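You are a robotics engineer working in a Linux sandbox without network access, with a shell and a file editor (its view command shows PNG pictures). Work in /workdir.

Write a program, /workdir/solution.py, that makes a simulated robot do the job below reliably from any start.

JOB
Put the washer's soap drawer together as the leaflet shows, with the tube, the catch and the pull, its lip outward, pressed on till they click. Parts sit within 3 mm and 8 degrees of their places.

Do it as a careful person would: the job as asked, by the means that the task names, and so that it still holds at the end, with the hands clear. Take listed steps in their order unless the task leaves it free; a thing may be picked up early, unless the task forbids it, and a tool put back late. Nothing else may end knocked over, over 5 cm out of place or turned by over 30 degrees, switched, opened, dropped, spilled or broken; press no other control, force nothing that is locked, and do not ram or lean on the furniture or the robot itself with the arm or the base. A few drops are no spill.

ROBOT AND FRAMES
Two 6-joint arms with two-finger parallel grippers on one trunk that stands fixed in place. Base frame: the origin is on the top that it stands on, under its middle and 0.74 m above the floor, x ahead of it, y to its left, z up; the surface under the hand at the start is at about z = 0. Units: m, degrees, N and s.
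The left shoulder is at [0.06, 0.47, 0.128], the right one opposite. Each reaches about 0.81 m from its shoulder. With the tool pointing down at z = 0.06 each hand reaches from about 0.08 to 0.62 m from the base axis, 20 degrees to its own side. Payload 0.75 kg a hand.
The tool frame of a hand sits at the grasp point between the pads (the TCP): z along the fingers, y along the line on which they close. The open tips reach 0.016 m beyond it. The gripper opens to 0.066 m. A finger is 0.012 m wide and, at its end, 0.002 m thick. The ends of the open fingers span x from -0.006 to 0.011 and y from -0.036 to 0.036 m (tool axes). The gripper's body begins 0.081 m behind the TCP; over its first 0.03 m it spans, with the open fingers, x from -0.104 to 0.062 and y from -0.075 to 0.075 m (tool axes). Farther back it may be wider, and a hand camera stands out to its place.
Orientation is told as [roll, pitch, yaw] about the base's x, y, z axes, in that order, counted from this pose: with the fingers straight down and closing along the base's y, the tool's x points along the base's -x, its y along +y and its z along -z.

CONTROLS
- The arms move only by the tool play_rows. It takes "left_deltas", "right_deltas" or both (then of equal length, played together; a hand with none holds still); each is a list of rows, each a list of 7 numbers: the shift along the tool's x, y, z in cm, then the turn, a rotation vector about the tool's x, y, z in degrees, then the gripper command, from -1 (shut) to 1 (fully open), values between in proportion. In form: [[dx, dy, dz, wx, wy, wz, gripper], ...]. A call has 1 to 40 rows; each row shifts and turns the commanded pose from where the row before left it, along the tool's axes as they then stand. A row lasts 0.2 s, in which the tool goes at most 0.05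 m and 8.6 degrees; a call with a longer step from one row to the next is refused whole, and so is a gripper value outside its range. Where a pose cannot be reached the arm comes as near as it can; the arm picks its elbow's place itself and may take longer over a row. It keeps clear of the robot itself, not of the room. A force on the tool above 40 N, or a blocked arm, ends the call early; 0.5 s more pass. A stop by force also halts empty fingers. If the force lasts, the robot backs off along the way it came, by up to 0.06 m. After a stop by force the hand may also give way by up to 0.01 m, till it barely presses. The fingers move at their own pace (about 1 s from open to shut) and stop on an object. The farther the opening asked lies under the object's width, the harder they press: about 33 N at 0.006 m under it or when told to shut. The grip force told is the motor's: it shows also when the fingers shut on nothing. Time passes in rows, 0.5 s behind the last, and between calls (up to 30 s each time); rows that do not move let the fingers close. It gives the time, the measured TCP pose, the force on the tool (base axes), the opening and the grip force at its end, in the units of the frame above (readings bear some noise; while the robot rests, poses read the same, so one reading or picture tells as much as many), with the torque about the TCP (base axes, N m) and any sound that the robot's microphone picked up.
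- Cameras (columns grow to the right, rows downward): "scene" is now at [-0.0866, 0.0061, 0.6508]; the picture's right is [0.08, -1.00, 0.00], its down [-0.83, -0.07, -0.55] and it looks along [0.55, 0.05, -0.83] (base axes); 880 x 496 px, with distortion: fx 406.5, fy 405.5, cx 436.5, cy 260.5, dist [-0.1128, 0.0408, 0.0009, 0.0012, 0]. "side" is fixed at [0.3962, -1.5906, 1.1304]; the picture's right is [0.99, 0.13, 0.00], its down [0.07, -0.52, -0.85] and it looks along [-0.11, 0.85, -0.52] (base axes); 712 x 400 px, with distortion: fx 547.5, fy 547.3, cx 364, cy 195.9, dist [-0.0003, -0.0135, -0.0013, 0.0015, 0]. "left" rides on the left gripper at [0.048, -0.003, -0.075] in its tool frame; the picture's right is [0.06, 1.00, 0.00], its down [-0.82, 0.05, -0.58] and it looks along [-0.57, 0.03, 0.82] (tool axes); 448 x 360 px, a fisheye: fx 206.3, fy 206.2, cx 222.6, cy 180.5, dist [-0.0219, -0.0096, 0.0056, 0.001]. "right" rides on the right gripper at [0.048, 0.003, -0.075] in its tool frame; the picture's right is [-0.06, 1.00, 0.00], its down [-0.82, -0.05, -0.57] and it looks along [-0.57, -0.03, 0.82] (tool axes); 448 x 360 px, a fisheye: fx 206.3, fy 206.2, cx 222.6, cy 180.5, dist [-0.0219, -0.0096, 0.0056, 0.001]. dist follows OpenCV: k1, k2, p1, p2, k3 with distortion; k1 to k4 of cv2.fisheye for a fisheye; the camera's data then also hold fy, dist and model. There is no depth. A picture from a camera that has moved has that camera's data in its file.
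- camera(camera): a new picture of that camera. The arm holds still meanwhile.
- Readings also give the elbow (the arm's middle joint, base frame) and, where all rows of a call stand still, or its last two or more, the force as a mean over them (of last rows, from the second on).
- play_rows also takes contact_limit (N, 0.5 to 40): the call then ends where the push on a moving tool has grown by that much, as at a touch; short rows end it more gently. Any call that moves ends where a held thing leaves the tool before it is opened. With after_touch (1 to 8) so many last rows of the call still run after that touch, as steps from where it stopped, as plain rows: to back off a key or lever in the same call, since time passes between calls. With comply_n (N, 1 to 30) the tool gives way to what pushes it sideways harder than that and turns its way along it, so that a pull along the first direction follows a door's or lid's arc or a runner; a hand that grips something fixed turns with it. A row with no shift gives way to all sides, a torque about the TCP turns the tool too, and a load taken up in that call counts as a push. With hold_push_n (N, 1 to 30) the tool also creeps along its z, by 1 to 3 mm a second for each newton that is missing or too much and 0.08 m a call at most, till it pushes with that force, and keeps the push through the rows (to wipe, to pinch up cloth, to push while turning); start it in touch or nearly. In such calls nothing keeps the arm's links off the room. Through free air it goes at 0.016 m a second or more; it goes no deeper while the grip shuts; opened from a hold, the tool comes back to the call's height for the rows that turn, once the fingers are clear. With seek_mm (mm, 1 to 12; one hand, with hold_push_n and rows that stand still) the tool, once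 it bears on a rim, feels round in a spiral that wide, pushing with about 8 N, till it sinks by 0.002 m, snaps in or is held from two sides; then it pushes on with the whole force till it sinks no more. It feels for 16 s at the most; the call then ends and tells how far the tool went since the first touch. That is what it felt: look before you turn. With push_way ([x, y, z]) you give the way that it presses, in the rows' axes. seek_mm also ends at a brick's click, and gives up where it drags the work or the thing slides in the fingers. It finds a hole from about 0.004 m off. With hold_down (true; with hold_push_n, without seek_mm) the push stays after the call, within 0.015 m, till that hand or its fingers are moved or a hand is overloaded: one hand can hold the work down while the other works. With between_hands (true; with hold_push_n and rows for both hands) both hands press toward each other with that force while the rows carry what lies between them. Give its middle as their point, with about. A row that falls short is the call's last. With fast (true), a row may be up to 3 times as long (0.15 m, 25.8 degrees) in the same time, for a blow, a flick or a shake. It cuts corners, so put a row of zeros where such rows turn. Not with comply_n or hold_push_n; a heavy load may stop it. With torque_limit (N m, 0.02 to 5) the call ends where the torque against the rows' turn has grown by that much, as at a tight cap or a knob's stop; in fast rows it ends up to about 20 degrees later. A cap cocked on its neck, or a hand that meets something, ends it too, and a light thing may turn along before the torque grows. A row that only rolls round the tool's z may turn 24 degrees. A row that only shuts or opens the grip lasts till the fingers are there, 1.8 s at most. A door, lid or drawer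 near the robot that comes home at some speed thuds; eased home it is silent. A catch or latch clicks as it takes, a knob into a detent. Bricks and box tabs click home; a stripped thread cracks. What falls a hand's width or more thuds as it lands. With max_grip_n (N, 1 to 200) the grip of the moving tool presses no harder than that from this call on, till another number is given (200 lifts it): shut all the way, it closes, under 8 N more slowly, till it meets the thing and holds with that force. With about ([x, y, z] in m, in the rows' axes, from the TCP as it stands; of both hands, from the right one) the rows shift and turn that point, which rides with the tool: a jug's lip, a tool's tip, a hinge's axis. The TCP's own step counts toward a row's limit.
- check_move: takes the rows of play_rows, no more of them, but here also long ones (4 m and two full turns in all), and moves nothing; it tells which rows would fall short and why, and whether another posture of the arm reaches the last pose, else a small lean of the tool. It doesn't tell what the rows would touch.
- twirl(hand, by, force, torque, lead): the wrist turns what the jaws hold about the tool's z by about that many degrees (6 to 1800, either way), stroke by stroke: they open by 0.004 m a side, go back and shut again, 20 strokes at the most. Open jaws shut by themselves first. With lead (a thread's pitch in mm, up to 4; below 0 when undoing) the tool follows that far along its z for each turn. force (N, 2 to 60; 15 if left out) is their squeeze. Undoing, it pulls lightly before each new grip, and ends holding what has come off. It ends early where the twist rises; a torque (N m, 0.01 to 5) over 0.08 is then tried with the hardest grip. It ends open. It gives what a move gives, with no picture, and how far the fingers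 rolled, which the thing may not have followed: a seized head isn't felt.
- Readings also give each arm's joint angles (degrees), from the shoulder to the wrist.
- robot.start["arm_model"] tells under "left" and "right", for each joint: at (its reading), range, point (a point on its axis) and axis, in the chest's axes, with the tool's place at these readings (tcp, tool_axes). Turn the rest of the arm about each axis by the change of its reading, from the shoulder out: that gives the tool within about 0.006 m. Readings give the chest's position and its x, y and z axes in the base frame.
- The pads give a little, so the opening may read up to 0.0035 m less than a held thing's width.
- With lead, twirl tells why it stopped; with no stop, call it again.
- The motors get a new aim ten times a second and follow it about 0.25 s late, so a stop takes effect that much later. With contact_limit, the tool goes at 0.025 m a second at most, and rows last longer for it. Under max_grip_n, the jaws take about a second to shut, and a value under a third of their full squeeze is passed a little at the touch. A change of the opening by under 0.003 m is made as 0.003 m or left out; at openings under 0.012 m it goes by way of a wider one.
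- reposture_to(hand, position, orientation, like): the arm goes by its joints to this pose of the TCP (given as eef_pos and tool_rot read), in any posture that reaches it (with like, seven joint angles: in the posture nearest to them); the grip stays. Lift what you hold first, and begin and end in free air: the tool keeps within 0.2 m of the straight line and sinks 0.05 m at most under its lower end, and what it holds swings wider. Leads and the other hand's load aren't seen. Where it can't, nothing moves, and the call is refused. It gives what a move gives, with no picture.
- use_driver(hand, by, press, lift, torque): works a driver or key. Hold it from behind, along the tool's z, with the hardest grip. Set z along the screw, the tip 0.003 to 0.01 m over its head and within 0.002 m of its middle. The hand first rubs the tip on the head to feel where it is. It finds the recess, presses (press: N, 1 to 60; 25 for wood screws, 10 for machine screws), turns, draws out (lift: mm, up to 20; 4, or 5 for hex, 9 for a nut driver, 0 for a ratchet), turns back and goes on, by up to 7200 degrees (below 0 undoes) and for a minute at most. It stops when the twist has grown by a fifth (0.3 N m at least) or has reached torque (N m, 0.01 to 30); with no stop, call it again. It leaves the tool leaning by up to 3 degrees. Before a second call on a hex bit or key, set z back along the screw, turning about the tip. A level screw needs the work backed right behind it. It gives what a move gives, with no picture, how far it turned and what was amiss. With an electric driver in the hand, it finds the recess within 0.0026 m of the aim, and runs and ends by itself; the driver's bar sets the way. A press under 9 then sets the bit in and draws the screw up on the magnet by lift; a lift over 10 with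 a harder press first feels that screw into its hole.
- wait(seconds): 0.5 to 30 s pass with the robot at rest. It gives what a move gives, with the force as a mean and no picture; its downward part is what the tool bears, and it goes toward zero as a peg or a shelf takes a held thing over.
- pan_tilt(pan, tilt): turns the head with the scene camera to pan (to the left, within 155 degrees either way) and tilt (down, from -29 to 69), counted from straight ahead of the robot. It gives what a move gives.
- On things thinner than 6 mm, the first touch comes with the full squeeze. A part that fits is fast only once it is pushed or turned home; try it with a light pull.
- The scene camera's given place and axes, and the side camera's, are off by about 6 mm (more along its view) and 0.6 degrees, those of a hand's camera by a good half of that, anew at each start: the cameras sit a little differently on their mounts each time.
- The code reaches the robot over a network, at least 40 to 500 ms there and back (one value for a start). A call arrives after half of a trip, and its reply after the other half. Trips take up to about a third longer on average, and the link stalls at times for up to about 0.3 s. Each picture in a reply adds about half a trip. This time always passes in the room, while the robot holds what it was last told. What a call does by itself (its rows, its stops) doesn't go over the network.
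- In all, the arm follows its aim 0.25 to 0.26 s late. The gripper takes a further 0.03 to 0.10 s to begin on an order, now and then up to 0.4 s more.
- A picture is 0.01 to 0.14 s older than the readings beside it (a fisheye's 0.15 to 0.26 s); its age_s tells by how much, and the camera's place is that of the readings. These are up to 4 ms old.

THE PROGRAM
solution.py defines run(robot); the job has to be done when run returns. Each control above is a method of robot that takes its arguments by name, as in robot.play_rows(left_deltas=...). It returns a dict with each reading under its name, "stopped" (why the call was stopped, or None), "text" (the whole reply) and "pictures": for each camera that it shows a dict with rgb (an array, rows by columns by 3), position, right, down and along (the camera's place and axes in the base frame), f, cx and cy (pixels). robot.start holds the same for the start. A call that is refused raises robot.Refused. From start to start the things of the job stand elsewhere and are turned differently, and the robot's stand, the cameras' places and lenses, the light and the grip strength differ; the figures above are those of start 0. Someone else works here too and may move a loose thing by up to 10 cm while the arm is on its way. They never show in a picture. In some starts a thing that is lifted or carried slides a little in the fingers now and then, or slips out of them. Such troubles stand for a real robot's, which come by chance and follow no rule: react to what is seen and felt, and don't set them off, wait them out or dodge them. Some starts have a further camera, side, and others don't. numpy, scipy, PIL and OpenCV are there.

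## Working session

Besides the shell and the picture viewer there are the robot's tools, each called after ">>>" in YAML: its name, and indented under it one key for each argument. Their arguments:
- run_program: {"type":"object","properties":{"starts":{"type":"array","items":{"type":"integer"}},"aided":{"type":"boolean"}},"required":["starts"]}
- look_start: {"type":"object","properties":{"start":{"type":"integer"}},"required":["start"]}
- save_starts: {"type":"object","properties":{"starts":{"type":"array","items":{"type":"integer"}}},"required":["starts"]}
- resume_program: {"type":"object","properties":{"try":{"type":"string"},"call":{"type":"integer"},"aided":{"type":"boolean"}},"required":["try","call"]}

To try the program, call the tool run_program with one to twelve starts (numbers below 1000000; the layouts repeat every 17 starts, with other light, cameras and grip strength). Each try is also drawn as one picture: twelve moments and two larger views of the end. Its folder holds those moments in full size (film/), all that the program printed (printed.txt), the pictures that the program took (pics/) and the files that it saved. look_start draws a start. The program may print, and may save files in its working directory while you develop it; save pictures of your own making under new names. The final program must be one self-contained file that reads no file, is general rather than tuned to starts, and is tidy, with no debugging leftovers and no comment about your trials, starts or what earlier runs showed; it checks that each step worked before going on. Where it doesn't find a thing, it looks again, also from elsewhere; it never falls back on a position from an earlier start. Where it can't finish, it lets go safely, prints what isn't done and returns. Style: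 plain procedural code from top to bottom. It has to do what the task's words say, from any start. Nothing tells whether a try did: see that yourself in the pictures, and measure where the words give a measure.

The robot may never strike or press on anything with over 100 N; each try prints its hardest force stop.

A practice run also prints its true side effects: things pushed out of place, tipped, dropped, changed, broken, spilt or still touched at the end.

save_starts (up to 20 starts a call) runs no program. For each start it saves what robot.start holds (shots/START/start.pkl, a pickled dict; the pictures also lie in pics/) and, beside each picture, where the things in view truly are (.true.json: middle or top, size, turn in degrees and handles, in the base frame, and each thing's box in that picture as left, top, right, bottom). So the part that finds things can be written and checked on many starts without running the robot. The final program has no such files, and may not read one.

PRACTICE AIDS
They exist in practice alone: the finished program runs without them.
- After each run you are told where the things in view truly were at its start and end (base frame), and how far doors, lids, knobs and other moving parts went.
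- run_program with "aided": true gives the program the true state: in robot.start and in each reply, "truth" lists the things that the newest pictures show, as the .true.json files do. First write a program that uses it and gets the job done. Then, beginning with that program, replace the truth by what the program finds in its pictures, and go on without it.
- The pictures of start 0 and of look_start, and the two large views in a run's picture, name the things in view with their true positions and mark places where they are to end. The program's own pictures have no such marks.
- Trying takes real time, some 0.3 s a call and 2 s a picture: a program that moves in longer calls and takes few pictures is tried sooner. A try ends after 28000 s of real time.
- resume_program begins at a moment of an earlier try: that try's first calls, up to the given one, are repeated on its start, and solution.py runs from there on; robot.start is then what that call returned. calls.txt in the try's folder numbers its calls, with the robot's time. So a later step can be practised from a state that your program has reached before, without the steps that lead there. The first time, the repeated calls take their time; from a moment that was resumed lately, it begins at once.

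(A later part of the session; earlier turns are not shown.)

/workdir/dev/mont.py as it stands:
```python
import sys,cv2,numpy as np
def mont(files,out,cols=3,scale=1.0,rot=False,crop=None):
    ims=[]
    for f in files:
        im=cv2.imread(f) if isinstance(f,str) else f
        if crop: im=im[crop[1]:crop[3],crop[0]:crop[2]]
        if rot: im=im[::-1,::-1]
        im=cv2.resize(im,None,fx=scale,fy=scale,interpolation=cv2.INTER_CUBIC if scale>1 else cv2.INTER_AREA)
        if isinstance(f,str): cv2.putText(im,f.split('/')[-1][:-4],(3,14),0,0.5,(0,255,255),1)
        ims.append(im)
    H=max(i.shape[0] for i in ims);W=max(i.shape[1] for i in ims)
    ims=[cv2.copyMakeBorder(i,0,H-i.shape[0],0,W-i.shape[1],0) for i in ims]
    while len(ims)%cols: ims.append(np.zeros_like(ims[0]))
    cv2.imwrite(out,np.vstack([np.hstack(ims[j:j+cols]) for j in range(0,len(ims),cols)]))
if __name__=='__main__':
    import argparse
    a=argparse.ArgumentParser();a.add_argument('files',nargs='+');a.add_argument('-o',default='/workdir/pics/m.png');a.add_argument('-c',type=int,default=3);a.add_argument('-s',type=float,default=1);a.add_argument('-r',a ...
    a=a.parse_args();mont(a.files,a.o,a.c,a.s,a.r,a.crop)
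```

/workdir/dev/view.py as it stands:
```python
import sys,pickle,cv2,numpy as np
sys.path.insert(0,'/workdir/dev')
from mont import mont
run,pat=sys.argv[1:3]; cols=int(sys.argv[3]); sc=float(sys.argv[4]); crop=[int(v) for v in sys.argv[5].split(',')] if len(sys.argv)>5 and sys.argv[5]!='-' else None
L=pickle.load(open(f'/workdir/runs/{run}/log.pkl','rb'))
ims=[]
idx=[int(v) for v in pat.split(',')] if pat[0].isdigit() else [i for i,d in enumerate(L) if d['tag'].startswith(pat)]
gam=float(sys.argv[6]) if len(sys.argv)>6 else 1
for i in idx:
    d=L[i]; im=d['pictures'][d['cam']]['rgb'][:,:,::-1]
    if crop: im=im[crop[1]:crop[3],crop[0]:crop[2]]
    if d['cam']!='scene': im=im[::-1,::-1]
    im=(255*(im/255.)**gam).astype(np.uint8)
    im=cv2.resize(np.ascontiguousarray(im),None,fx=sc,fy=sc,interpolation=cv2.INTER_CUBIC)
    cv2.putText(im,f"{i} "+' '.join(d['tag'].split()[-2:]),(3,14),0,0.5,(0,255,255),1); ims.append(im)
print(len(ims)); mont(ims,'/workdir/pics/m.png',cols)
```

>>> run_program:
  starts: [1,3,10,12]

```text
start 1: the program ran to its end; ended at 92 s after 53 calls; force stops 0; side effects: none; picture: runs/007_start1/film.png
truly, at the start (base frame, m): soap drawer body middle [0.19, -0.012, 0.022], turned -162.0 degrees; siphon cap middle [0.344, -0.016, 0.022], turned -70.0 degrees; softener cover middle [0.327, -0.279, 0.012], turned -85.0 degrees; liquid gate middle [0.341, 0.205, 0.033], turned -118.0 degrees; soak divider middle [0.388, 0.18, 0.033], turned -118.0 degrees; bleach cup middle [0.454, -0.027, 0.027], turned 0.0 degrees; drawer front middle [0.256, 0.292, 0.032], turned -107.0 degrees; siphon tube middle [0.335, 0.077, 0.008], turned 62.0 degrees; release catch middle [0.397, -0.196, 0.008], turned -37.0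 degrees; drawer pull middle [0.135, 0.242, 0.007], turned -112.0 degrees; divider holder middle [0.365, 0.193, 0.011], turned -118.0 degrees; soap drawer leaflet middle [0.607, -0.01, 0.133], turned -88.0 degrees
truly, at the end (base frame, m): soap drawer body middle [0.19, -0.012, 0.022], turned -162.0 degrees; siphon cap middle [0.344, -0.016, 0.022], turned -70.0 degrees; softener cover middle [0.327, -0.279, 0.012], turned -85.0 degrees; liquid gate middle [0.341, 0.205, 0.033], turned -118.0 degrees; bleach cup middle [0.454, -0.027, 0.027], turned 0.0 degrees; drawer front middle [0.256, 0.292, 0.032], turned -107.0 degrees; siphon tube middle [0.335, 0.077, 0.008], turned 62.0 degrees; release catch middle [0.397, -0.196, 0.008], turned -37.0 degrees; drawer pull middle [0.135, 0.242, 0.007], turned -112.0 degrees; divider holder middle [0.365, 0.193, 0.011], turned -118.0 degrees; soap drawer leaflet middle [0.607, -0.01, 0.133], turned -88.0 degrees

start 3: the program ran to its end; ended at 30 s after 28 calls; force stops 0; side effects: none; picture: runs/007_start3/film.png
truly, at the start (base frame, m): soap drawer body middle [0.32, -0.039, 0.022], turned 91.0 degrees; siphon cap middle [0.33, -0.376, 0.022], turned -31.0 degrees; softener cover middle [0.382, -0.281, 0.012], turned -133.0 degrees; liquid gate middle [0.346, 0.13, 0.033], turned -99.0 degrees; soak divider middle [0.399, 0.121, 0.033], turned -99.0 degrees; bleach cup middle [0.219, -0.253, 0.027], turned 120.0 degrees; drawer front middle [0.232, 0.197, 0.032], turned -73.0 degrees; siphon tube middle [0.19, -0.171, 0.008], turned 144.0 degrees; release catch middle [0.47, -0.354, 0.008], turned 9.0 degrees; drawer pull middle [0.122, 0.069, 0.007], turned -92.0 degrees;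 divider holder middle [0.372, 0.126, 0.011], turned -99.0 degrees; soap drawer leaflet middle [0.587, -0.063, 0.133], turned -88.0 degrees
truly, at the end (base frame, m): soap drawer body middle [0.32, -0.039, 0.022], turned 91.0 degrees; siphon cap middle [0.33, -0.376, 0.022], turned -31.0 degrees; softener cover middle [0.382, -0.281, 0.012], turned -133.0 degrees; liquid gate middle [0.346, 0.13, 0.033], turned -99.0 degrees; soak divider middle [0.399, 0.121, 0.033], turned -99.0 degrees; bleach cup middle [0.219, -0.253, 0.027], turned 120.0 degrees; drawer front middle [0.232, 0.197, 0.032], turned -73.0 degrees; siphon tube middle [0.19, -0.171, 0.008], turned 144.0 degrees; release catch middle [0.47, -0.354, 0.008], turned 9.0 degrees; drawer pull middle [0.122, 0.069, 0.007], turned -92.0 degrees; divider holder middle [0.372, 0.126, 0.011], turned -99.0 degrees

start 10: the program ran to its end; ended at 30 s after 28 calls; force stops 0; side effects: none; picture: runs/007_start10/film.png
truly, at the start (base frame, m): soap drawer body middle [0.287, -0.032, 0.022], turned -16.0 degrees; siphon cap middle [0.36, -0.191, 0.022], turned -42.0 degrees; softener cover middle [0.23, -0.31, 0.012], turned -69.0 degrees; liquid gate middle [0.3, 0.234, 0.033], turned -103.0 degrees; soak divider middle [0.352, 0.221, 0.033], turned -103.0 degrees; bleach cup middle [0.12, -0.104, 0.027], turned 1.0 degrees; drawer front middle [0.093, 0.222, 0.032], turned -78.0 degrees; siphon tube middle [0.114, 0.004, 0.008], turned -137.0 degrees; release catch middle [0.122, -0.206, 0.008], turned -20.0 degrees; drawer pull middle [0.244, 0.395, 0.007], turned 172.0 degrees; divider holder middle [0.326, 0.227, 0.011], turned -103.0 degrees; soap drawer leaflet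 middle [0.552, -0.026, 0.133], turned -78.0 degrees
truly, at the end (base frame, m): soap drawer body middle [0.287, -0.032, 0.022], turned -16.0 degrees; siphon cap middle [0.36, -0.191, 0.022], turned -42.0 degrees; softener cover middle [0.23, -0.31, 0.012], turned -69.0 degrees; liquid gate middle [0.3, 0.234, 0.033], turned -103.0 degrees; soak divider middle [0.352, 0.221, 0.033], turned -103.0 degrees; bleach cup middle [0.12, -0.104, 0.027], turned 1.0 degrees; drawer front middle [0.093, 0.222, 0.032], turned -78.0 degrees; siphon tube middle [0.114, 0.004, 0.008], turned -137.0 degrees; release catch middle [0.122, -0.206, 0.008], turned -20.0 degrees; drawer pull middle [0.244, 0.395, 0.007], turned 172.0 degrees; divider holder middle [0.326, 0.227, 0.011], turned -103.0 degrees

start 12: the program ran to its end; ended at 36 s after 28 calls; force stops 0; side effects: none; picture: runs/007_start12/film.png
truly, at the start (base frame, m): soap drawer body middle [0.3, 0.067, 0.022], turned -95.0 degrees; siphon cap middle [0.178, -0.264, 0.022], turned 57.0 degrees; softener cover middle [0.401, -0.129, 0.012], turned 26.0 degrees; liquid gate middle [0.355, 0.265, 0.033], turned -126.0 degrees; soak divider middle [0.399, 0.234, 0.033], turned -126.0 degrees; bleach cup middle [0.12, -0.006, 0.027], turned 47.0 degrees; drawer front middle [0.131, 0.203, 0.032], turned -89.0 degrees; siphon tube middle [0.271, -0.099, 0.008], turned 56.0 degrees; release catch middle [0.257, -0.207, 0.008], turned 89.0 degrees; drawer pull middle [0.391, 0.409, 0.007], turned 137.0 degrees; divider holder middle [0.377, 0.249, 0.011], turned -126.0 degrees; soap drawer leaflet middle [0.6, 0.002, 0.133], turned -86.0 degrees
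truly, at the end (base frame, m): soap drawer body middle [0.3, 0.067, 0.022], turned -95.0 degrees; siphon cap middle [0.178, -0.264, 0.022], turned 57.0 degrees; softener cover middle [0.401, -0.129, 0.012], turned 26.0 degrees; liquid gate middle [0.355, 0.265, 0.033], turned -126.0 degrees; soak divider middle [0.399, 0.234, 0.033], turned -126.0 degrees; bleach cup middle [0.12, -0.006, 0.027], turned 47.0 degrees; drawer front middle [0.131, 0.203, 0.032], turned -89.0 degrees; siphon tube middle [0.271, -0.099, 0.008], turned 56.0 degrees; release catch middle [0.257, -0.207, 0.008], turned 89.0 degrees; drawer pull middle [0.391, 0.409, 0.007], turned 137.0 degrees; divider holder middle [0.377, 0.249, 0.011], turned -126.0 degrees
```

```bash
cd /workdir; ls -l --time-style=full-iso runs/007*/{solution.py,log.pkl} | cut -c45-; python3 dev/view.py 007_start1 8,9,10,11,12,13 3 1.35 - 0.45
```

```text
08:38:13.534109791 +0000 runs/007_start1/log.pkl
08:36:44.526158925 +0000 runs/007_start1/solution.py
08:37:15.270629218 +0000 runs/007_start10/log.pkl
08:36:42.534902858 +0000 runs/007_start10/solution.py
08:37:23.009119551 +0000 runs/007_start12/log.pkl
08:36:45.083367028 +0000 runs/007_start12/solution.py
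08:37:17.130112324 +0000 runs/007_start3/log.pkl
08:36:44.417111684 +0000 runs/007_start3/solution.py
6
```

View /workdir/pics/m.png

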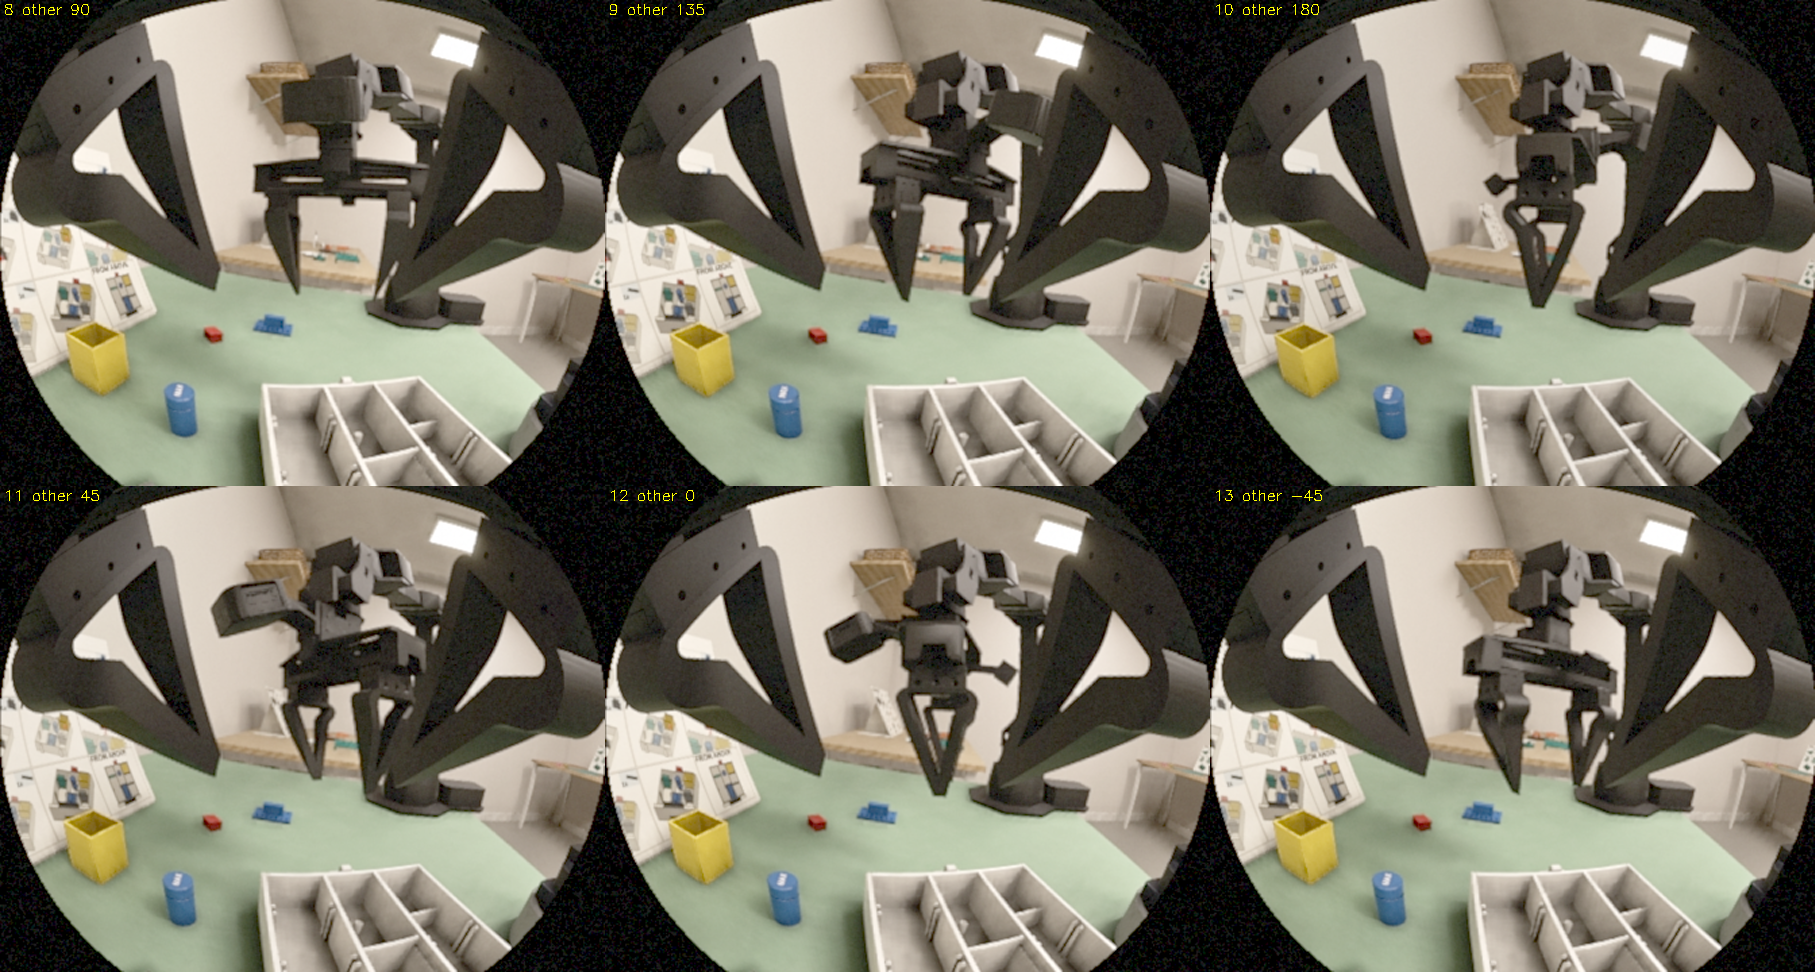

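```bash
cd /workdir; ls; ls dev runs; cat dev/base0.py dev/kin0.py
```

```text
dev
pics
runs
shots
solution.py
start0
dev:
ba.py
base0.py
body0.py
e1.py
e2.py
e3.py
e4.py
e5.py
kin0.py
mont.py
obs.pkl
obs2.pkl
obs3.pkl
t.py
view.py
vis0.py

runs:
002_start1
003_start0
004_start10
004_start8
005_start6
005_start8
006_start8
007_start1
007_start10
007_start12
007_start3
import numpy as np, pickle, time, os, sys
from scipy.spatial.transform import Rotation as Rot
R0=np.diag([-1.,1,-1])
def rpy(r,p,y): return Rot.from_euler('xyz',[r,p,y],degrees=True).as_matrix()@R0
def torpy(R): return Rot.from_matrix(R@R0).as_euler('xyz',degrees=True)
class S: pass
s=S()
def init(robot):
    s.robot=robot; s.last=robot.start; s.grip={'left':1,'right':1}; s.log=[]
def pose(h): return np.array(s.last[h+'_eef_pos']), rpy(*s.last[h+'_tool_rot'])
def rows_to(p0,Ra,p1,Rb,g,step=0.03,ang=7):
    rv=Rot.from_matrix(Ra.T@Rb).as_rotvec()
    n=int(max(1,np.ceil(np.linalg.norm(p1-p0)/step),np.ceil(np.degrees(np.linalg.norm(rv))/ang)))
    rows=[];R=Ra
    for i in range(n):
        rows.append([*(R.T@(p1-p0)/n*100),*np.degrees(rv/n),g]); R=R@Rot.from_rotvec(rv/n).as_matrix()
    return [[float(v) for v in r] for r in rows]
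def play(h,rows,**k):
    for i in range(0,len(rows),40):
        s.last=s.robot.play_rows(**{h+'_deltas':rows[i:i+40]},**k)
    return s.last
def go(h,p,R,**k):
    p0,Ra=pose(h)
    r=play(h,rows_to(p0,Ra,np.array(p,float),R,s.grip[h]),**k)
    p1,Rb=pose(h)
    print(h,'go',np.round(p,4),'err mm',np.round((p1-p)*1000,1),'rot err',np.round(Rot.from_matrix(Rb@R.T).as_rotvec(degrees=True),1),r['stopped'],r[h+'_ft_force'],list(r.get('pictures',{})))
    return r
def snap(c,tag=''):
    r=s.robot.camera(camera=c)
    d=dict(r); d['tag']=tag; d['cam']=c; d['last']={k:v for k,v in s.last.items() if k!='pictures'}
    s.log.append(d); return r
def dump(): pickle.dump(s.log,open('log.pkl','wb'))
SH={'left':np.array([0.06,0.47,0.128]),'right':np.array([0.06,-0.47,0.128])}
L1,L2,L3,BEND=0.3059,0.3,0.1997,11.31
def ik(h,p,R):
    """joint angles (6) elbow-up, both wrist solutions; None when out of reach"""
    m=1 if h=='right' else -1
    w=p-L3*R[:,2]-SH[h]
    az=np.arctan2(w[1],w[0]); r=np.hypot(w[0],w[1]); d=np.hypot(r,w[2])
    if d>L1+L2-0.002 or d<0.1: return None
    el=np.arctan2(w[2],r)
    a1=np.arccos((L1*L1+d*d-L2*L2)/(2*L1*d)); a2=np.arccos((L2*L2+d*d-L1*L1)/(2*L2*d))
    q2=90-np.degrees(el+a1)-BEND; fe=el-a2
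    q4=90-q2-np.degrees(fe)
    F=Rot.from_euler('yz',[-fe,az]).as_matrix()
    z=F.T@R[:,2]
    q6=np.degrees(np.arccos(np.clip(z[0],-1,1))); q5=np.arctan2(z[1],-z[2])
    W=F@Rot.from_euler('yx',[np.radians(q6),q5]).as_matrix()
    y=W.T@R[:,1]
    q7=np.degrees(np.arctan2(y[2],y[1]))
    return np.array([m*np.degrees(az),q2,q4,m*np.degrees(q5),q6,m*q7])
def ok(h,p,R):
    q=ik(h,p,R)
    return q is not None and -100<q[1]<67 and 20<q[2]<172 and abs(q[3])<170 and 8<q[4]<122 and abs(q[5])<168
def fk(h,q):
    m=1 if h=='right' else -1
    az,q2,q4,q5,q6,q7=np.radians(q*[m,1,1,m,1,m])
    Z=Rot.from_euler('z',az).as_matrix()
    a=q2+np.radians(BEND); fe=np.pi/2-q2-q4
    F=Z@Rot.from_euler('y',-fe).as_matrix()
    w=SH[h]+Z@np.array([L1*np.sin(a),0,L1*np.cos(a)])+L2*F[:,0]
    W=F@Rot.from_euler('yx',[q6,q5]).as_matrix()@Rot.from_euler('x',q7).as_matrix()
    R=np.stack([-W[:,2],W[:,1],W[:,0]],1)
    return w+L3*R[:,2],R
def goj(h,p,R):
    qa=np.array(s.last[h+'_joint angles'])[[0,1,3,4,5,6]]; qb=ik(h,np.array(p),R)
    n=int(max(1,np.ceil(np.abs(qb-qa).max()/3.0)))
    rows=[]; p0,Ra=fk(h,qa)
    for i in range(1,n+1):
        p1,Rb=fk(h,qa+(qb-qa)*i/n)
        rows+=rows_to(p0,Ra,p1,Rb,s.grip[h],0.045,8); p0,Ra=p1,Rb
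    r=play(h,rows)
    if r['stopped']: print('STOP',r['stopped'])
    p1,Rb=pose(h)
    print(h,'goj',np.round(p,3),'err mm',np.round((p1-p)*1000,1),'rot err',np.round(Rot.from_matrix(Rb@R.T).as_rotvec(degrees=True),1),r[h+'_ft_force'])
def truth():
    for t in s.last.get('truth',[]): s.T[t['name']]=t
def chain(h,q):
    m=1 if h=='right' else -1
    az,q2,q4,q5,q6,q7=np.radians(q*[m,1,1,m,1,m])
    Z=Rot.from_euler('z',az).as_matrix(); a=q2+np.radians(BEND); fe=np.pi/2-q2-q4
    F=Z@Rot.from_euler('y',-fe).as_matrix(); e=SH[h]+Z@np.array([L1*np.sin(a),0,L1*np.cos(a)]); w=e+L2*F[:,0]
    W=F@Rot.from_euler('yx',[q6,q5]).as_matrix()
    return np.array([m*Z[:,2],Z[:,1],Z[:,1],m*F[:,0],W[:,1],m*W[:,0]]),np.array([SH[h],SH[h],e,w,w,w])
def torques(h,q,F,Tq):
    ax,pt=chain(h,q); p,R=fk(h,q)
    return np.cross(ax,p-pt)@F+ax@Tq
```

```bash
cd /workdir; cat dev/vis0.py dev/body0.py dev/ba.py dev/view.py dev/mont.py
```

```text
import numpy as np, cv2, pickle
from scipy.spatial.transform import Rotation as Rot
from scipy.spatial import ConvexHull
np.set_printoptions(precision=3,suppress=True,linewidth=200)
def frame(R=None,p=(0,0,0)):
    T=np.eye(4); T[:3,3]=p
    if R is not None: T[:3,:3]=R
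    return T
def rot(v): return Rot.from_rotvec(v).as_matrix()
def rz(d): return rot([0,0,np.radians(d)])
def inv(T): return frame(T[:3,:3].T,-T[:3,:3].T@T[:3,3])
def apply(T,P): return np.asarray(P)@T[:3,:3].T+T[:3,3]
def twist(x): return frame(rot(x[3:6]),x[:3])
def untwist(T): return np.r_[T[:3,3],Rot.from_matrix(T[:3,:3]).as_rotvec()]
def box(x0,x1,y0,y1,z0,z1): return np.array([[x,y,z] for x in (x0,x1) for y in (y0,y1) for z in (z0,z1)])/1000
def cyl(x,y,r,z0,z1,n=24):
    a=np.arange(n)*2*np.pi/n
    return np.array([[x+r*np.cos(t),y+r*np.sin(t),z] for z in (z0,z1) for t in a])/1000
def hull_of(V):
    H=ConvexHull(V); eq=H.equations
    planes=eq[np.unique(np.round(eq,5)+0.0,axis=0,return_index=True)[1]]
    E=[]
    for i,nb in enumerate(H.neighbors):
        for k,j in enumerate(nb):
            if j>i and eq[i,:3]@eq[j,:3]<0.9995:
                a,b=np.delete(H.simplices[i],k); E.append((a,b,eq[i,:3],eq[j,:3]))
    return planes,E
def make_model(solids,step=0.002):
    hs=[hull_of(V) for V in solids]
    rows=[];off=0;eid=0
    for si,(V,(pl,E)) in enumerate(zip(solids,hs)):
        for a,b,n1,n2 in E:
            d=V[b]-V[a];L=np.linalg.norm(d);n=max(1,int(round(L/step)))
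            for t in (np.arange(n)+.5)/n: rows.append([*(V[a]+t*d),*(d/L),*n1,*n2,off+a,off+b,t,si,eid])
            eid+=1
        off+=len(V)
    A=np.array(rows)
    m={'planes':[h[0] for h in hs],'solids':solids}
    P,n1,n2=A[:,:3],A[:,6:9],A[:,9:12]
    e=2e-4; c=(n1*n2).sum(1)[:,None]
    u1=n2-c*n1; u1/=np.linalg.norm(u1,axis=1)[:,None]; u2=n1-c*n2; u2/=np.linalg.norm(u2,axis=1)[:,None]
    keep=~(inside(m,P+e*(n1-u1))|inside(m,P+e*(n2-u2))|inside(m,P+e*(n1+n2))|inside(m,P+e*(2*u1-0.5*n1))|inside(m,P+e*(2*u2-0.5*n2)))
    A=A[keep]
    m.update(P=A[:,:3],T=A[:,3:6],n1=A[:,6:9],n2=A[:,9:12],ia=A[:,12].astype(int),ib=A[:,13].astype(int),t=A[:,14],solid=A[:,15].astype(int),edge=A[:,16].astype(int),u1=u1[keep],u2=u2[keep])
    return m
def inside(m,P):
    return np.any([(P@pl[:,:3].T+pl[:,3]).max(1)<0 for pl in m['planes']],0)
def hits(m,eye,P,lo=0.0,hi=1.0):
    out=np.zeros(len(P),bool)
    for pl in m['planes']:
        a=pl[:,:3]@eye+pl[:,3]; b=(P-eye)@pl[:,:3].T
        t=-a/np.where(np.abs(b)<1e-12,1e-12,b)
        out|=np.where(b<0,t,lo).max(1).clip(lo)<np.where(b>=0,t,hi).min(1).clip(None,hi)
    return out
def project(c,X):
    k=c['dist']
    if c['model']=='fisheye':
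        r=np.hypot(X[...,0],X[...,1])+1e-12; t=np.arctan2(r,X[...,2]); t2=t*t
        g=t*(1+t2*(k[0]+t2*(k[1]+t2*(k[2]+t2*k[3]))))/r
        x,y=X[...,0]*g,X[...,1]*g
    else:
        z=np.maximum(X[...,2],1e-3); a,b=X[...,0]/z,X[...,1]/z; r2=a*a+b*b
        g=1+r2*(k[0]+r2*(k[1]+r2*k[4]))
        x=a*g+2*k[2]*a*b+k[3]*(r2+2*a*a); y=b*g+k[2]*(r2+2*b*b)+2*k[3]*a*b
    return np.stack([c['f']*x+c['cx'],c['fy']*y+c['cy']],-1)
def campose(c): return frame(np.stack([c['right'],c['down'],c['along']],1),c['position'])
def sample(img,uv):
    sh=uv.shape[:-1]; u=uv.reshape(-1,2).astype(np.float32); n=len(u); pad=-n%1000
    u=np.vstack([u,np.zeros((pad,2),np.float32)]).reshape(-1,1000,2)
    o=cv2.remap(img,u,None,cv2.INTER_CUBIC,borderMode=cv2.BORDER_REPLICATE)
    return o.reshape(n+pad,-1)[:n].reshape(sh+img.shape[2:])
def visible(m,c,T,free=None):
    """T: model in camera. returns idx, uv, normal (pointing away from the shown face / from face 1), kind"""
    eye=inv(T)[:3,3]; v=eye-m['P']; v/=np.linalg.norm(v,axis=1)[:,None]
    a,b=(v*m['n1']).sum(1),(v*m['n2']).sum(1)
    sharp=(m['n1']*m['n2']).sum(1)<0.85
    sil=a*b<0
    i=np.flatnonzero(sil|(sharp&(a>0)&(b>0)))
    i=i[~hits(m,eye,m['P'][i]+2e-4*(m['n1'][i]+m['n2'][i]))]
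    uv=project(c,apply(T,m['P'][i])); tg=project(c,apply(T,m['P'][i]+1e-4*m['T'][i]))-uv
    ln=np.linalg.norm(tg,axis=1)+1e-12; nr=np.stack([-tg[:,1],tg[:,0]],1)/ln[:,None]
    first=np.where(sil[i],a[i]>0,m['n1'][i,2]>=m['n2'][i,2])
    u=np.where(first[:,None],m['u1'][i],m['u2'][i]); nf=np.where(first[:,None],m['n1'][i],m['n2'][i])
    o=project(c,apply(T,m['P'][i]+1e-4*u))-uv
    nr*=np.sign((o*nr).sum(1)+1e-15)[:,None]
    H,W=c['rgb'].shape[:2]
    k=(uv[:,0]>3)&(uv[:,0]<W-4)&(uv[:,1]>3)&(uv[:,1]<H-4)
    if free is not None: k[k]=free[uv[k,1].round().astype(int),uv[k,0].round().astype(int)]>0
    return dict(i=i[k],uv=uv[k],nr=nr[k],sil=sil[i][k],nf=nf[k],ln=ln[k]*1e4,fa=np.minimum(np.abs(a),np.abs(b))[i][k])
def draw(c,items,sc=3,crop=None,gam=0.7,free=None):
    im=cv2.resize((255*(c['rgb'][:,:,::-1]/255.)**gam).astype(np.uint8),None,fx=sc,fy=sc,interpolation=cv2.INTER_CUBIC)
    for m,T in items:
        e=visible(m,c,T,free)
        for u,s_ in zip(e['uv'],e['sil']): cv2.circle(im,tuple(((u+.5)*sc*16-8).astype(int)),12,(0,0,255) if s_ else (255,0,255),-1,cv2.LINE_AA,4)
    if crop: im=im[crop[1]*sc:crop[3]*sc,crop[0]*sc:crop[2]*sc]
    return im
def dark_free(c):
    g=cv2.GaussianBlur(c['rgb'].max(2),(0,0),1.0); d=(g<32).astype(np.uint8)
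    d=cv2.morphologyEx(d,cv2.MORPH_OPEN,np.ones((5,5),np.uint8))
    n,lab=cv2.connectedComponents(d); d=np.isin(lab,[l for l in (lab[-2,2],lab[-2,-2],lab[2,2],lab[2,-2]) if l>0]).astype(np.uint8)
    return 1-cv2.dilate(d,np.ones((9,9),np.uint8))
def find(img,e,L,pol=None,smooth=1.5):
    """offset along the normal of the best edge; pol=+1: inside is brighter"""
    s=np.arange(-L-1,L+1.01,0.5); tg=np.stack([e['nr'][:,1],-e['nr'][:,0]],1)
    pr=np.mean([sample(img,e['uv'][:,None]+s[None,:,None]*e['nr'][:,None]+t*tg[:,None]) for t in (-smooth,0,smooth)],0)
    if pr.ndim==2: pr=pr[...,None]
    d=pr[:,2:]-pr[:,:-2]; s=s[1:-1]
    g=np.linalg.norm(d,axis=2)
    if pol is not None: g=np.where(pol[:,None]*d.sum(2)>0,0,g)
    pk=(g[:,1:-1]>=g[:,:-2])&(g[:,1:-1]>g[:,2:])
    sc=np.where(pk,g[:,1:-1]*np.exp(-0.5*(s[1:-1]/(0.7*L))**2),0)
    j=sc.argmax(1)+1; r=np.arange(len(j)); a,b,c_=g[r,j-1],g[r,j],g[r,j+1]
    return s[j]+0.25*(a-c_)/np.minimum(a-2*b+c_,-1e-6),np.where(sc.max(1)>0,b,0),np.sign(-d.sum(2)[r,j])
def jac(c,T,P,nr):
    X=apply(T,P); uv=project(c,X)
    G=np.stack([((project(c,X+1e-5*d)-uv)*nr).sum(1)*1e5 for d in np.eye(3)],1)@T[:3,:3]
    return np.hstack([G,np.cross(P,G)])
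BP=dict(W=78,Y=78,w=3,fl=3,lx=22.5,lw=3,cy0=-12,cy1=-9,cz=40,gx=19.5,gz=34,gz0=30,ry0=22,ry1=25,rz=30,rib=3,ribz=40,s1=-20,s2=33,sg=2.5,rw=2.5,py=30,pr=3.5,pz=13,bx=13,by=95,bz=30,kx=4.5,k0=82,k1=91,kz=40,tx=50,ts=2,th=8,t0=82,t1=85,tz=40,ts_z=40)
def body_solids(p):
    g=type('o',(),p); W,Y,w=g.W,g.Y,g.w; lo=g.lx+g.lw
    S=[box(-W,-W+w,-Y,Y,0,44),box(W-w,W,-Y,Y,0,44),box(-W+w,W-w,-Y,-Y+w,0,44),box(-W+w,W-w,Y-w,Y,0,44),
       box(-lo,-g.lx,-Y+w,Y-w,0,44),box(g.lx,lo,-Y+w,Y-w,0,44),box(-W+w,W-w,-Y+w,Y-w,0,g.fl),
       box(-g.lx,g.lx,g.cy0,g.cy1,0,g.cz),box(-g.lx,-g.gx,-Y+w,g.cy0,g.gz0,g.gz),box(g.gx,g.lx,-Y+w,g.cy0,g.gz0,g.gz),
       box(lo,W-w,g.ry0,g.ry1,0,g.rz),cyl(0,g.py,g.pr,0,g.pz),box(-g.bx,g.bx,Y,g.by,0,g.bz),box(-g.kx,g.kx,g.k0,g.k1,g.bz,g.kz)]
    for sx in (-1,1):
        S+=[box(sx*g.tx-g.ts,sx*g.tx+g.ts,-g.t0,-Y,0,g.ts_z),box(sx*g.tx-g.th,sx*g.tx+g.th,-g.t1,-g.t0,0,g.tz)]
    for sx,y in ((-1,g.s1),(-1,g.s2),(1,g.s1)):
        for xa,xb in ((lo,lo+g.rib),(W-w-g.rib,W-w)):
            for sy in (-1,1): S.append(box(sx*xa,sx*xb,y+sy*g.sg,y+sy*(g.sg+g.rw),0,g.ribz))
    return S
def ba(OBS,solids_fn,P0,names,Ls,sel=None,img_fn=None,pol_fn=None,intr=False,step=0.002,fixpose=False,prior=1.0,verbose=True,bias0=0.0,fitbias=True):
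    P0=dict(P0); groups=sorted({(o['run'],o['hand']) for o in OBS}); G={g:np.array([0,0,0,0,0,bias0],float) for g in groups}
    for o in OBS:
        if 'c0' not in o: o['c0']=dict(o['c'])
        if 'free' not in o: o['free']=dark_free(o['c'])
    def cam(o,g):
        c=dict(o['c']); c['f']+=g[0]; c['fy']+=g[0]+g[4]; c['cx']+=g[1]; c['cy']+=g[2]; c['dist']=np.array(c['dist'])+[g[3]*0.01,0,0,0]; return c
    for L in Ls:
        m=make_model(solids_fn(P0),step); V0=np.vstack(m['solids']); D=[]
        for n in names:
            V=np.vstack(solids_fn({**P0,n:P0[n]+0.01})); dV=(V-V0)/0.01
            D.append(dV[m['ia']]*(1-m['t'][:,None])+dV[m['ib']]*m['t'][:,None])
        D=np.array(D).reshape(len(names),-1,3) if names else np.zeros((0,len(m['P']),3)); N=len(names)+6*len(groups); data=[]
        for o in OBS:
            gi=groups.index((o['run'],o['hand'])); g=G[groups[gi]]; c=cam(o,g)
            e=visible(m,c,o['T'],o['free'])
            if sel: k=sel(m,e); e={a:b[k] for a,b in e.items()}
            if len(e['i'])<5: continue
            r,w,sg=find(img_fn(c),e,L,pol_fn(m,e) if pol_fn else None)
            P=m['P'][e['i']]; J=jac(c,o['T'],P,e['nr']); A=np.zeros((len(r),N))
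            A[:,:len(names)]=np.einsum('nk,pnk->np',J[:,:3],D[:,e['i']])
            X=apply(o['T'],P)
            if intr:
                for k in range(5):
                    g2=g.copy(); g2[k]+=0.01; A[:,len(names)+6*gi+k]=((project(cam(o,g2),X)-e['uv'])*e['nr']).sum(1)/0.01
            if fitbias: A[:,len(names)+6*gi+5]=sg
            data.append([o,J,A,r-sg*g[5],w,np.zeros(6)])
        y=np.zeros(N)
        for it in range(5):
            H=np.diag([prior]*len(names)+[1.]*6*len(groups)); b=np.zeros(N); st=[]
            for o,J,A,r,w,x in data:
                ww=np.minimum(w/10,1)/(1+((r-J@x-A@y)/max(L/5,0.3))**2)**(2 if L<2.1 else 1)
                Hx=np.linalg.inv((J.T*ww)@J+np.diag([1e3]*3+[10]*3)*(1e12 if fixpose else 1)); B=(J.T*ww)@A; bx=(J.T*ww)@r
                H+=(A.T*ww)@A-B.T@Hx@B; b+=(A.T*ww)@r-B.T@Hx@bx; st.append((Hx,B,bx))
            y=np.linalg.solve(H,b)
            for d,(Hx,B,bx) in zip(data,st): d[5]=Hx@(bx-B@y)
        res=[]
        for o,J,A,r,w,x in data:
            o['T']=o['T']@twist(x); rr=r-J@x-A@y; o['q']=np.mean((np.abs(rr)<0.6)&(w>4)); res+=list(rr[w>8])
        for n,v in zip(names,y): P0[n]+=v
        for gi,g in enumerate(groups): G[g]+=y[len(names)+6*gi:][:6]
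    sd=np.sqrt(np.diag(np.linalg.inv(H)))
    if verbose: print(' '.join(f'{n}={P0[n]:.2f}({s:.2f})' for n,s in zip(names,sd)),'\n',G,'med res',np.median(np.abs(res)).round(3))
    for o in OBS: o['c']=cam(o,G[(o['run'],o['hand'])]); o['bias']=G[(o['run'],o['hand'])][5]
    return P0
def mosaic(OBS,m,org,ax,ay,nx,ny,res=0.0001,occ=True):
    X,Y=np.meshgrid((np.arange(nx)-nx/2)*res,-(np.arange(ny)-ny/2)*res)
    P=np.array(org)/1000+X[...,None]*ax+Y[...,None]*ay; n=np.cross(ax,ay); acc=0; W=0
    for o in OBS:
        eye=inv(o['T'])[:3,3]; v=eye-np.array(org)/1000; cs=v@n/np.linalg.norm(v)
        if cs<0.2: continue
        uv=project(o['c'],apply(o['T'],P)); w=(sample(np.pad(o['free'][2:-2,2:-2],2).astype(np.float32),uv)>0.9)*cs**2/(v@v)**2
        if occ:
            Ps=P[::5,::5]; h=hits(m,eye,(Ps+n*0.002).reshape(-1,3)).reshape(Ps.shape[:2]); w=w*(1-cv2.resize(h.astype(np.uint8),(nx,ny)))
        acc=acc+sample(o['c']['rgb'][...,::-1].astype(np.float32),uv)*w[...,None]; W=W+w
    im=acc/(W[...,None]+1e-9); lo,hi=np.percentile(im[W>0],[1,99.5]); im=np.clip((im-lo)/(hi-lo)*255,0,255).astype(np.uint8)
    for k in range(-100,101,5):
        for a,vec,nn in ((0,ax,nx),(1,ay,ny)):
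            t=(k-np.array(org)@vec)/1000/res; t=int(round(nn/2+(t if a==0 else -t)))
            if 0<=t<nn:
                cv2.line(im,(t,0) if a==0 else (0,t),(t,8) if a==0 else (8,t),(0,255,255)); cv2.putText(im,str(k),(t-8,20) if a==0 else (10,t+4),0,0.35,(0,255,255))
    return im
import sys,pickle,cv2,numpy as np
sys.path.insert(0,'/workdir/dev')
from mont import mont
run,pat=sys.argv[1:3]; cols=int(sys.argv[3]); sc=float(sys.argv[4]); crop=[int(v) for v in sys.argv[5].split(',')] if len(sys.argv)>5 and sys.argv[5]!='-' else None
L=pickle.load(open(f'/workdir/runs/{run}/log.pkl','rb'))
ims=[]
idx=[int(v) for v in pat.split(',')] if pat[0].isdigit() else [i for i,d in enumerate(L) if d['tag'].startswith(pat)]
gam=float(sys.argv[6]) if len(sys.argv)>6 else 1
for i in idx:
    d=L[i]; im=d['pictures'][d['cam']]['rgb'][:,:,::-1]
    if crop: im=im[crop[1]:crop[3],crop[0]:crop[2]]
    if d['cam']!='scene': im=im[::-1,::-1]
    im=(255*(im/255.)**gam).astype(np.uint8)
    im=cv2.resize(np.ascontiguousarray(im),None,fx=sc,fy=sc,interpolation=cv2.INTER_CUBIC)
    cv2.putText(im,f"{i} "+' '.join(d['tag'].split()[-2:]),(3,14),0,0.5,(0,255,255),1); ims.append(im)
print(len(ims)); mont(ims,'/workdir/pics/m.png',cols)
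import sys,cv2,numpy as np
def mont(files,out,cols=3,scale=1.0,rot=False,crop=None):
    ims=[]
    for f in files:
        im=cv2.imread(f) if isinstance(f,str) else f
        if crop: im=im[crop[1]:crop[3],crop[0]:crop[2]]
        if rot: im=im[::-1,::-1]
        im=cv2.resize(im,None,fx=scale,fy=scale,interpolation=cv2.INTER_CUBIC if scale>1 else cv2.INTER_AREA)
        if isinstance(f,str): cv2.putText(im,f.split('/')[-1][:-4],(3,14),0,0.5,(0,255,255),1)
        ims.append(im)
    H=max(i.shape[0] for i in ims);W=max(i.shape[1] for i in ims)
    ims=[cv2.copyMakeBorder(i,0,H-i.shape[0],0,W-i.shape[1],0) for i in ims]
    while len(ims)%cols: ims.append(np.zeros_like(ims[0]))
    cv2.imwrite(out,np.vstack([np.hstack(ims[j:j+cols]) for j in range(0,len(ims),cols)]))
if __name__=='__main__':
    import argparse
    a=argparse.ArgumentParser();a.add_argument('files',nargs='+');a.add_argument('-o',default='/workdir/pics/m.png');a.add_argument('-c',type=int,default=3);a.add_argument('-s',type=float,default=1);a.add_argument('-r',action='store_true');a.add_argument('--crop',type=int,nargs=4)
    a=a.parse_args();mont(a.files,a.o,a.c,a.s,a.r,a.crop)
```

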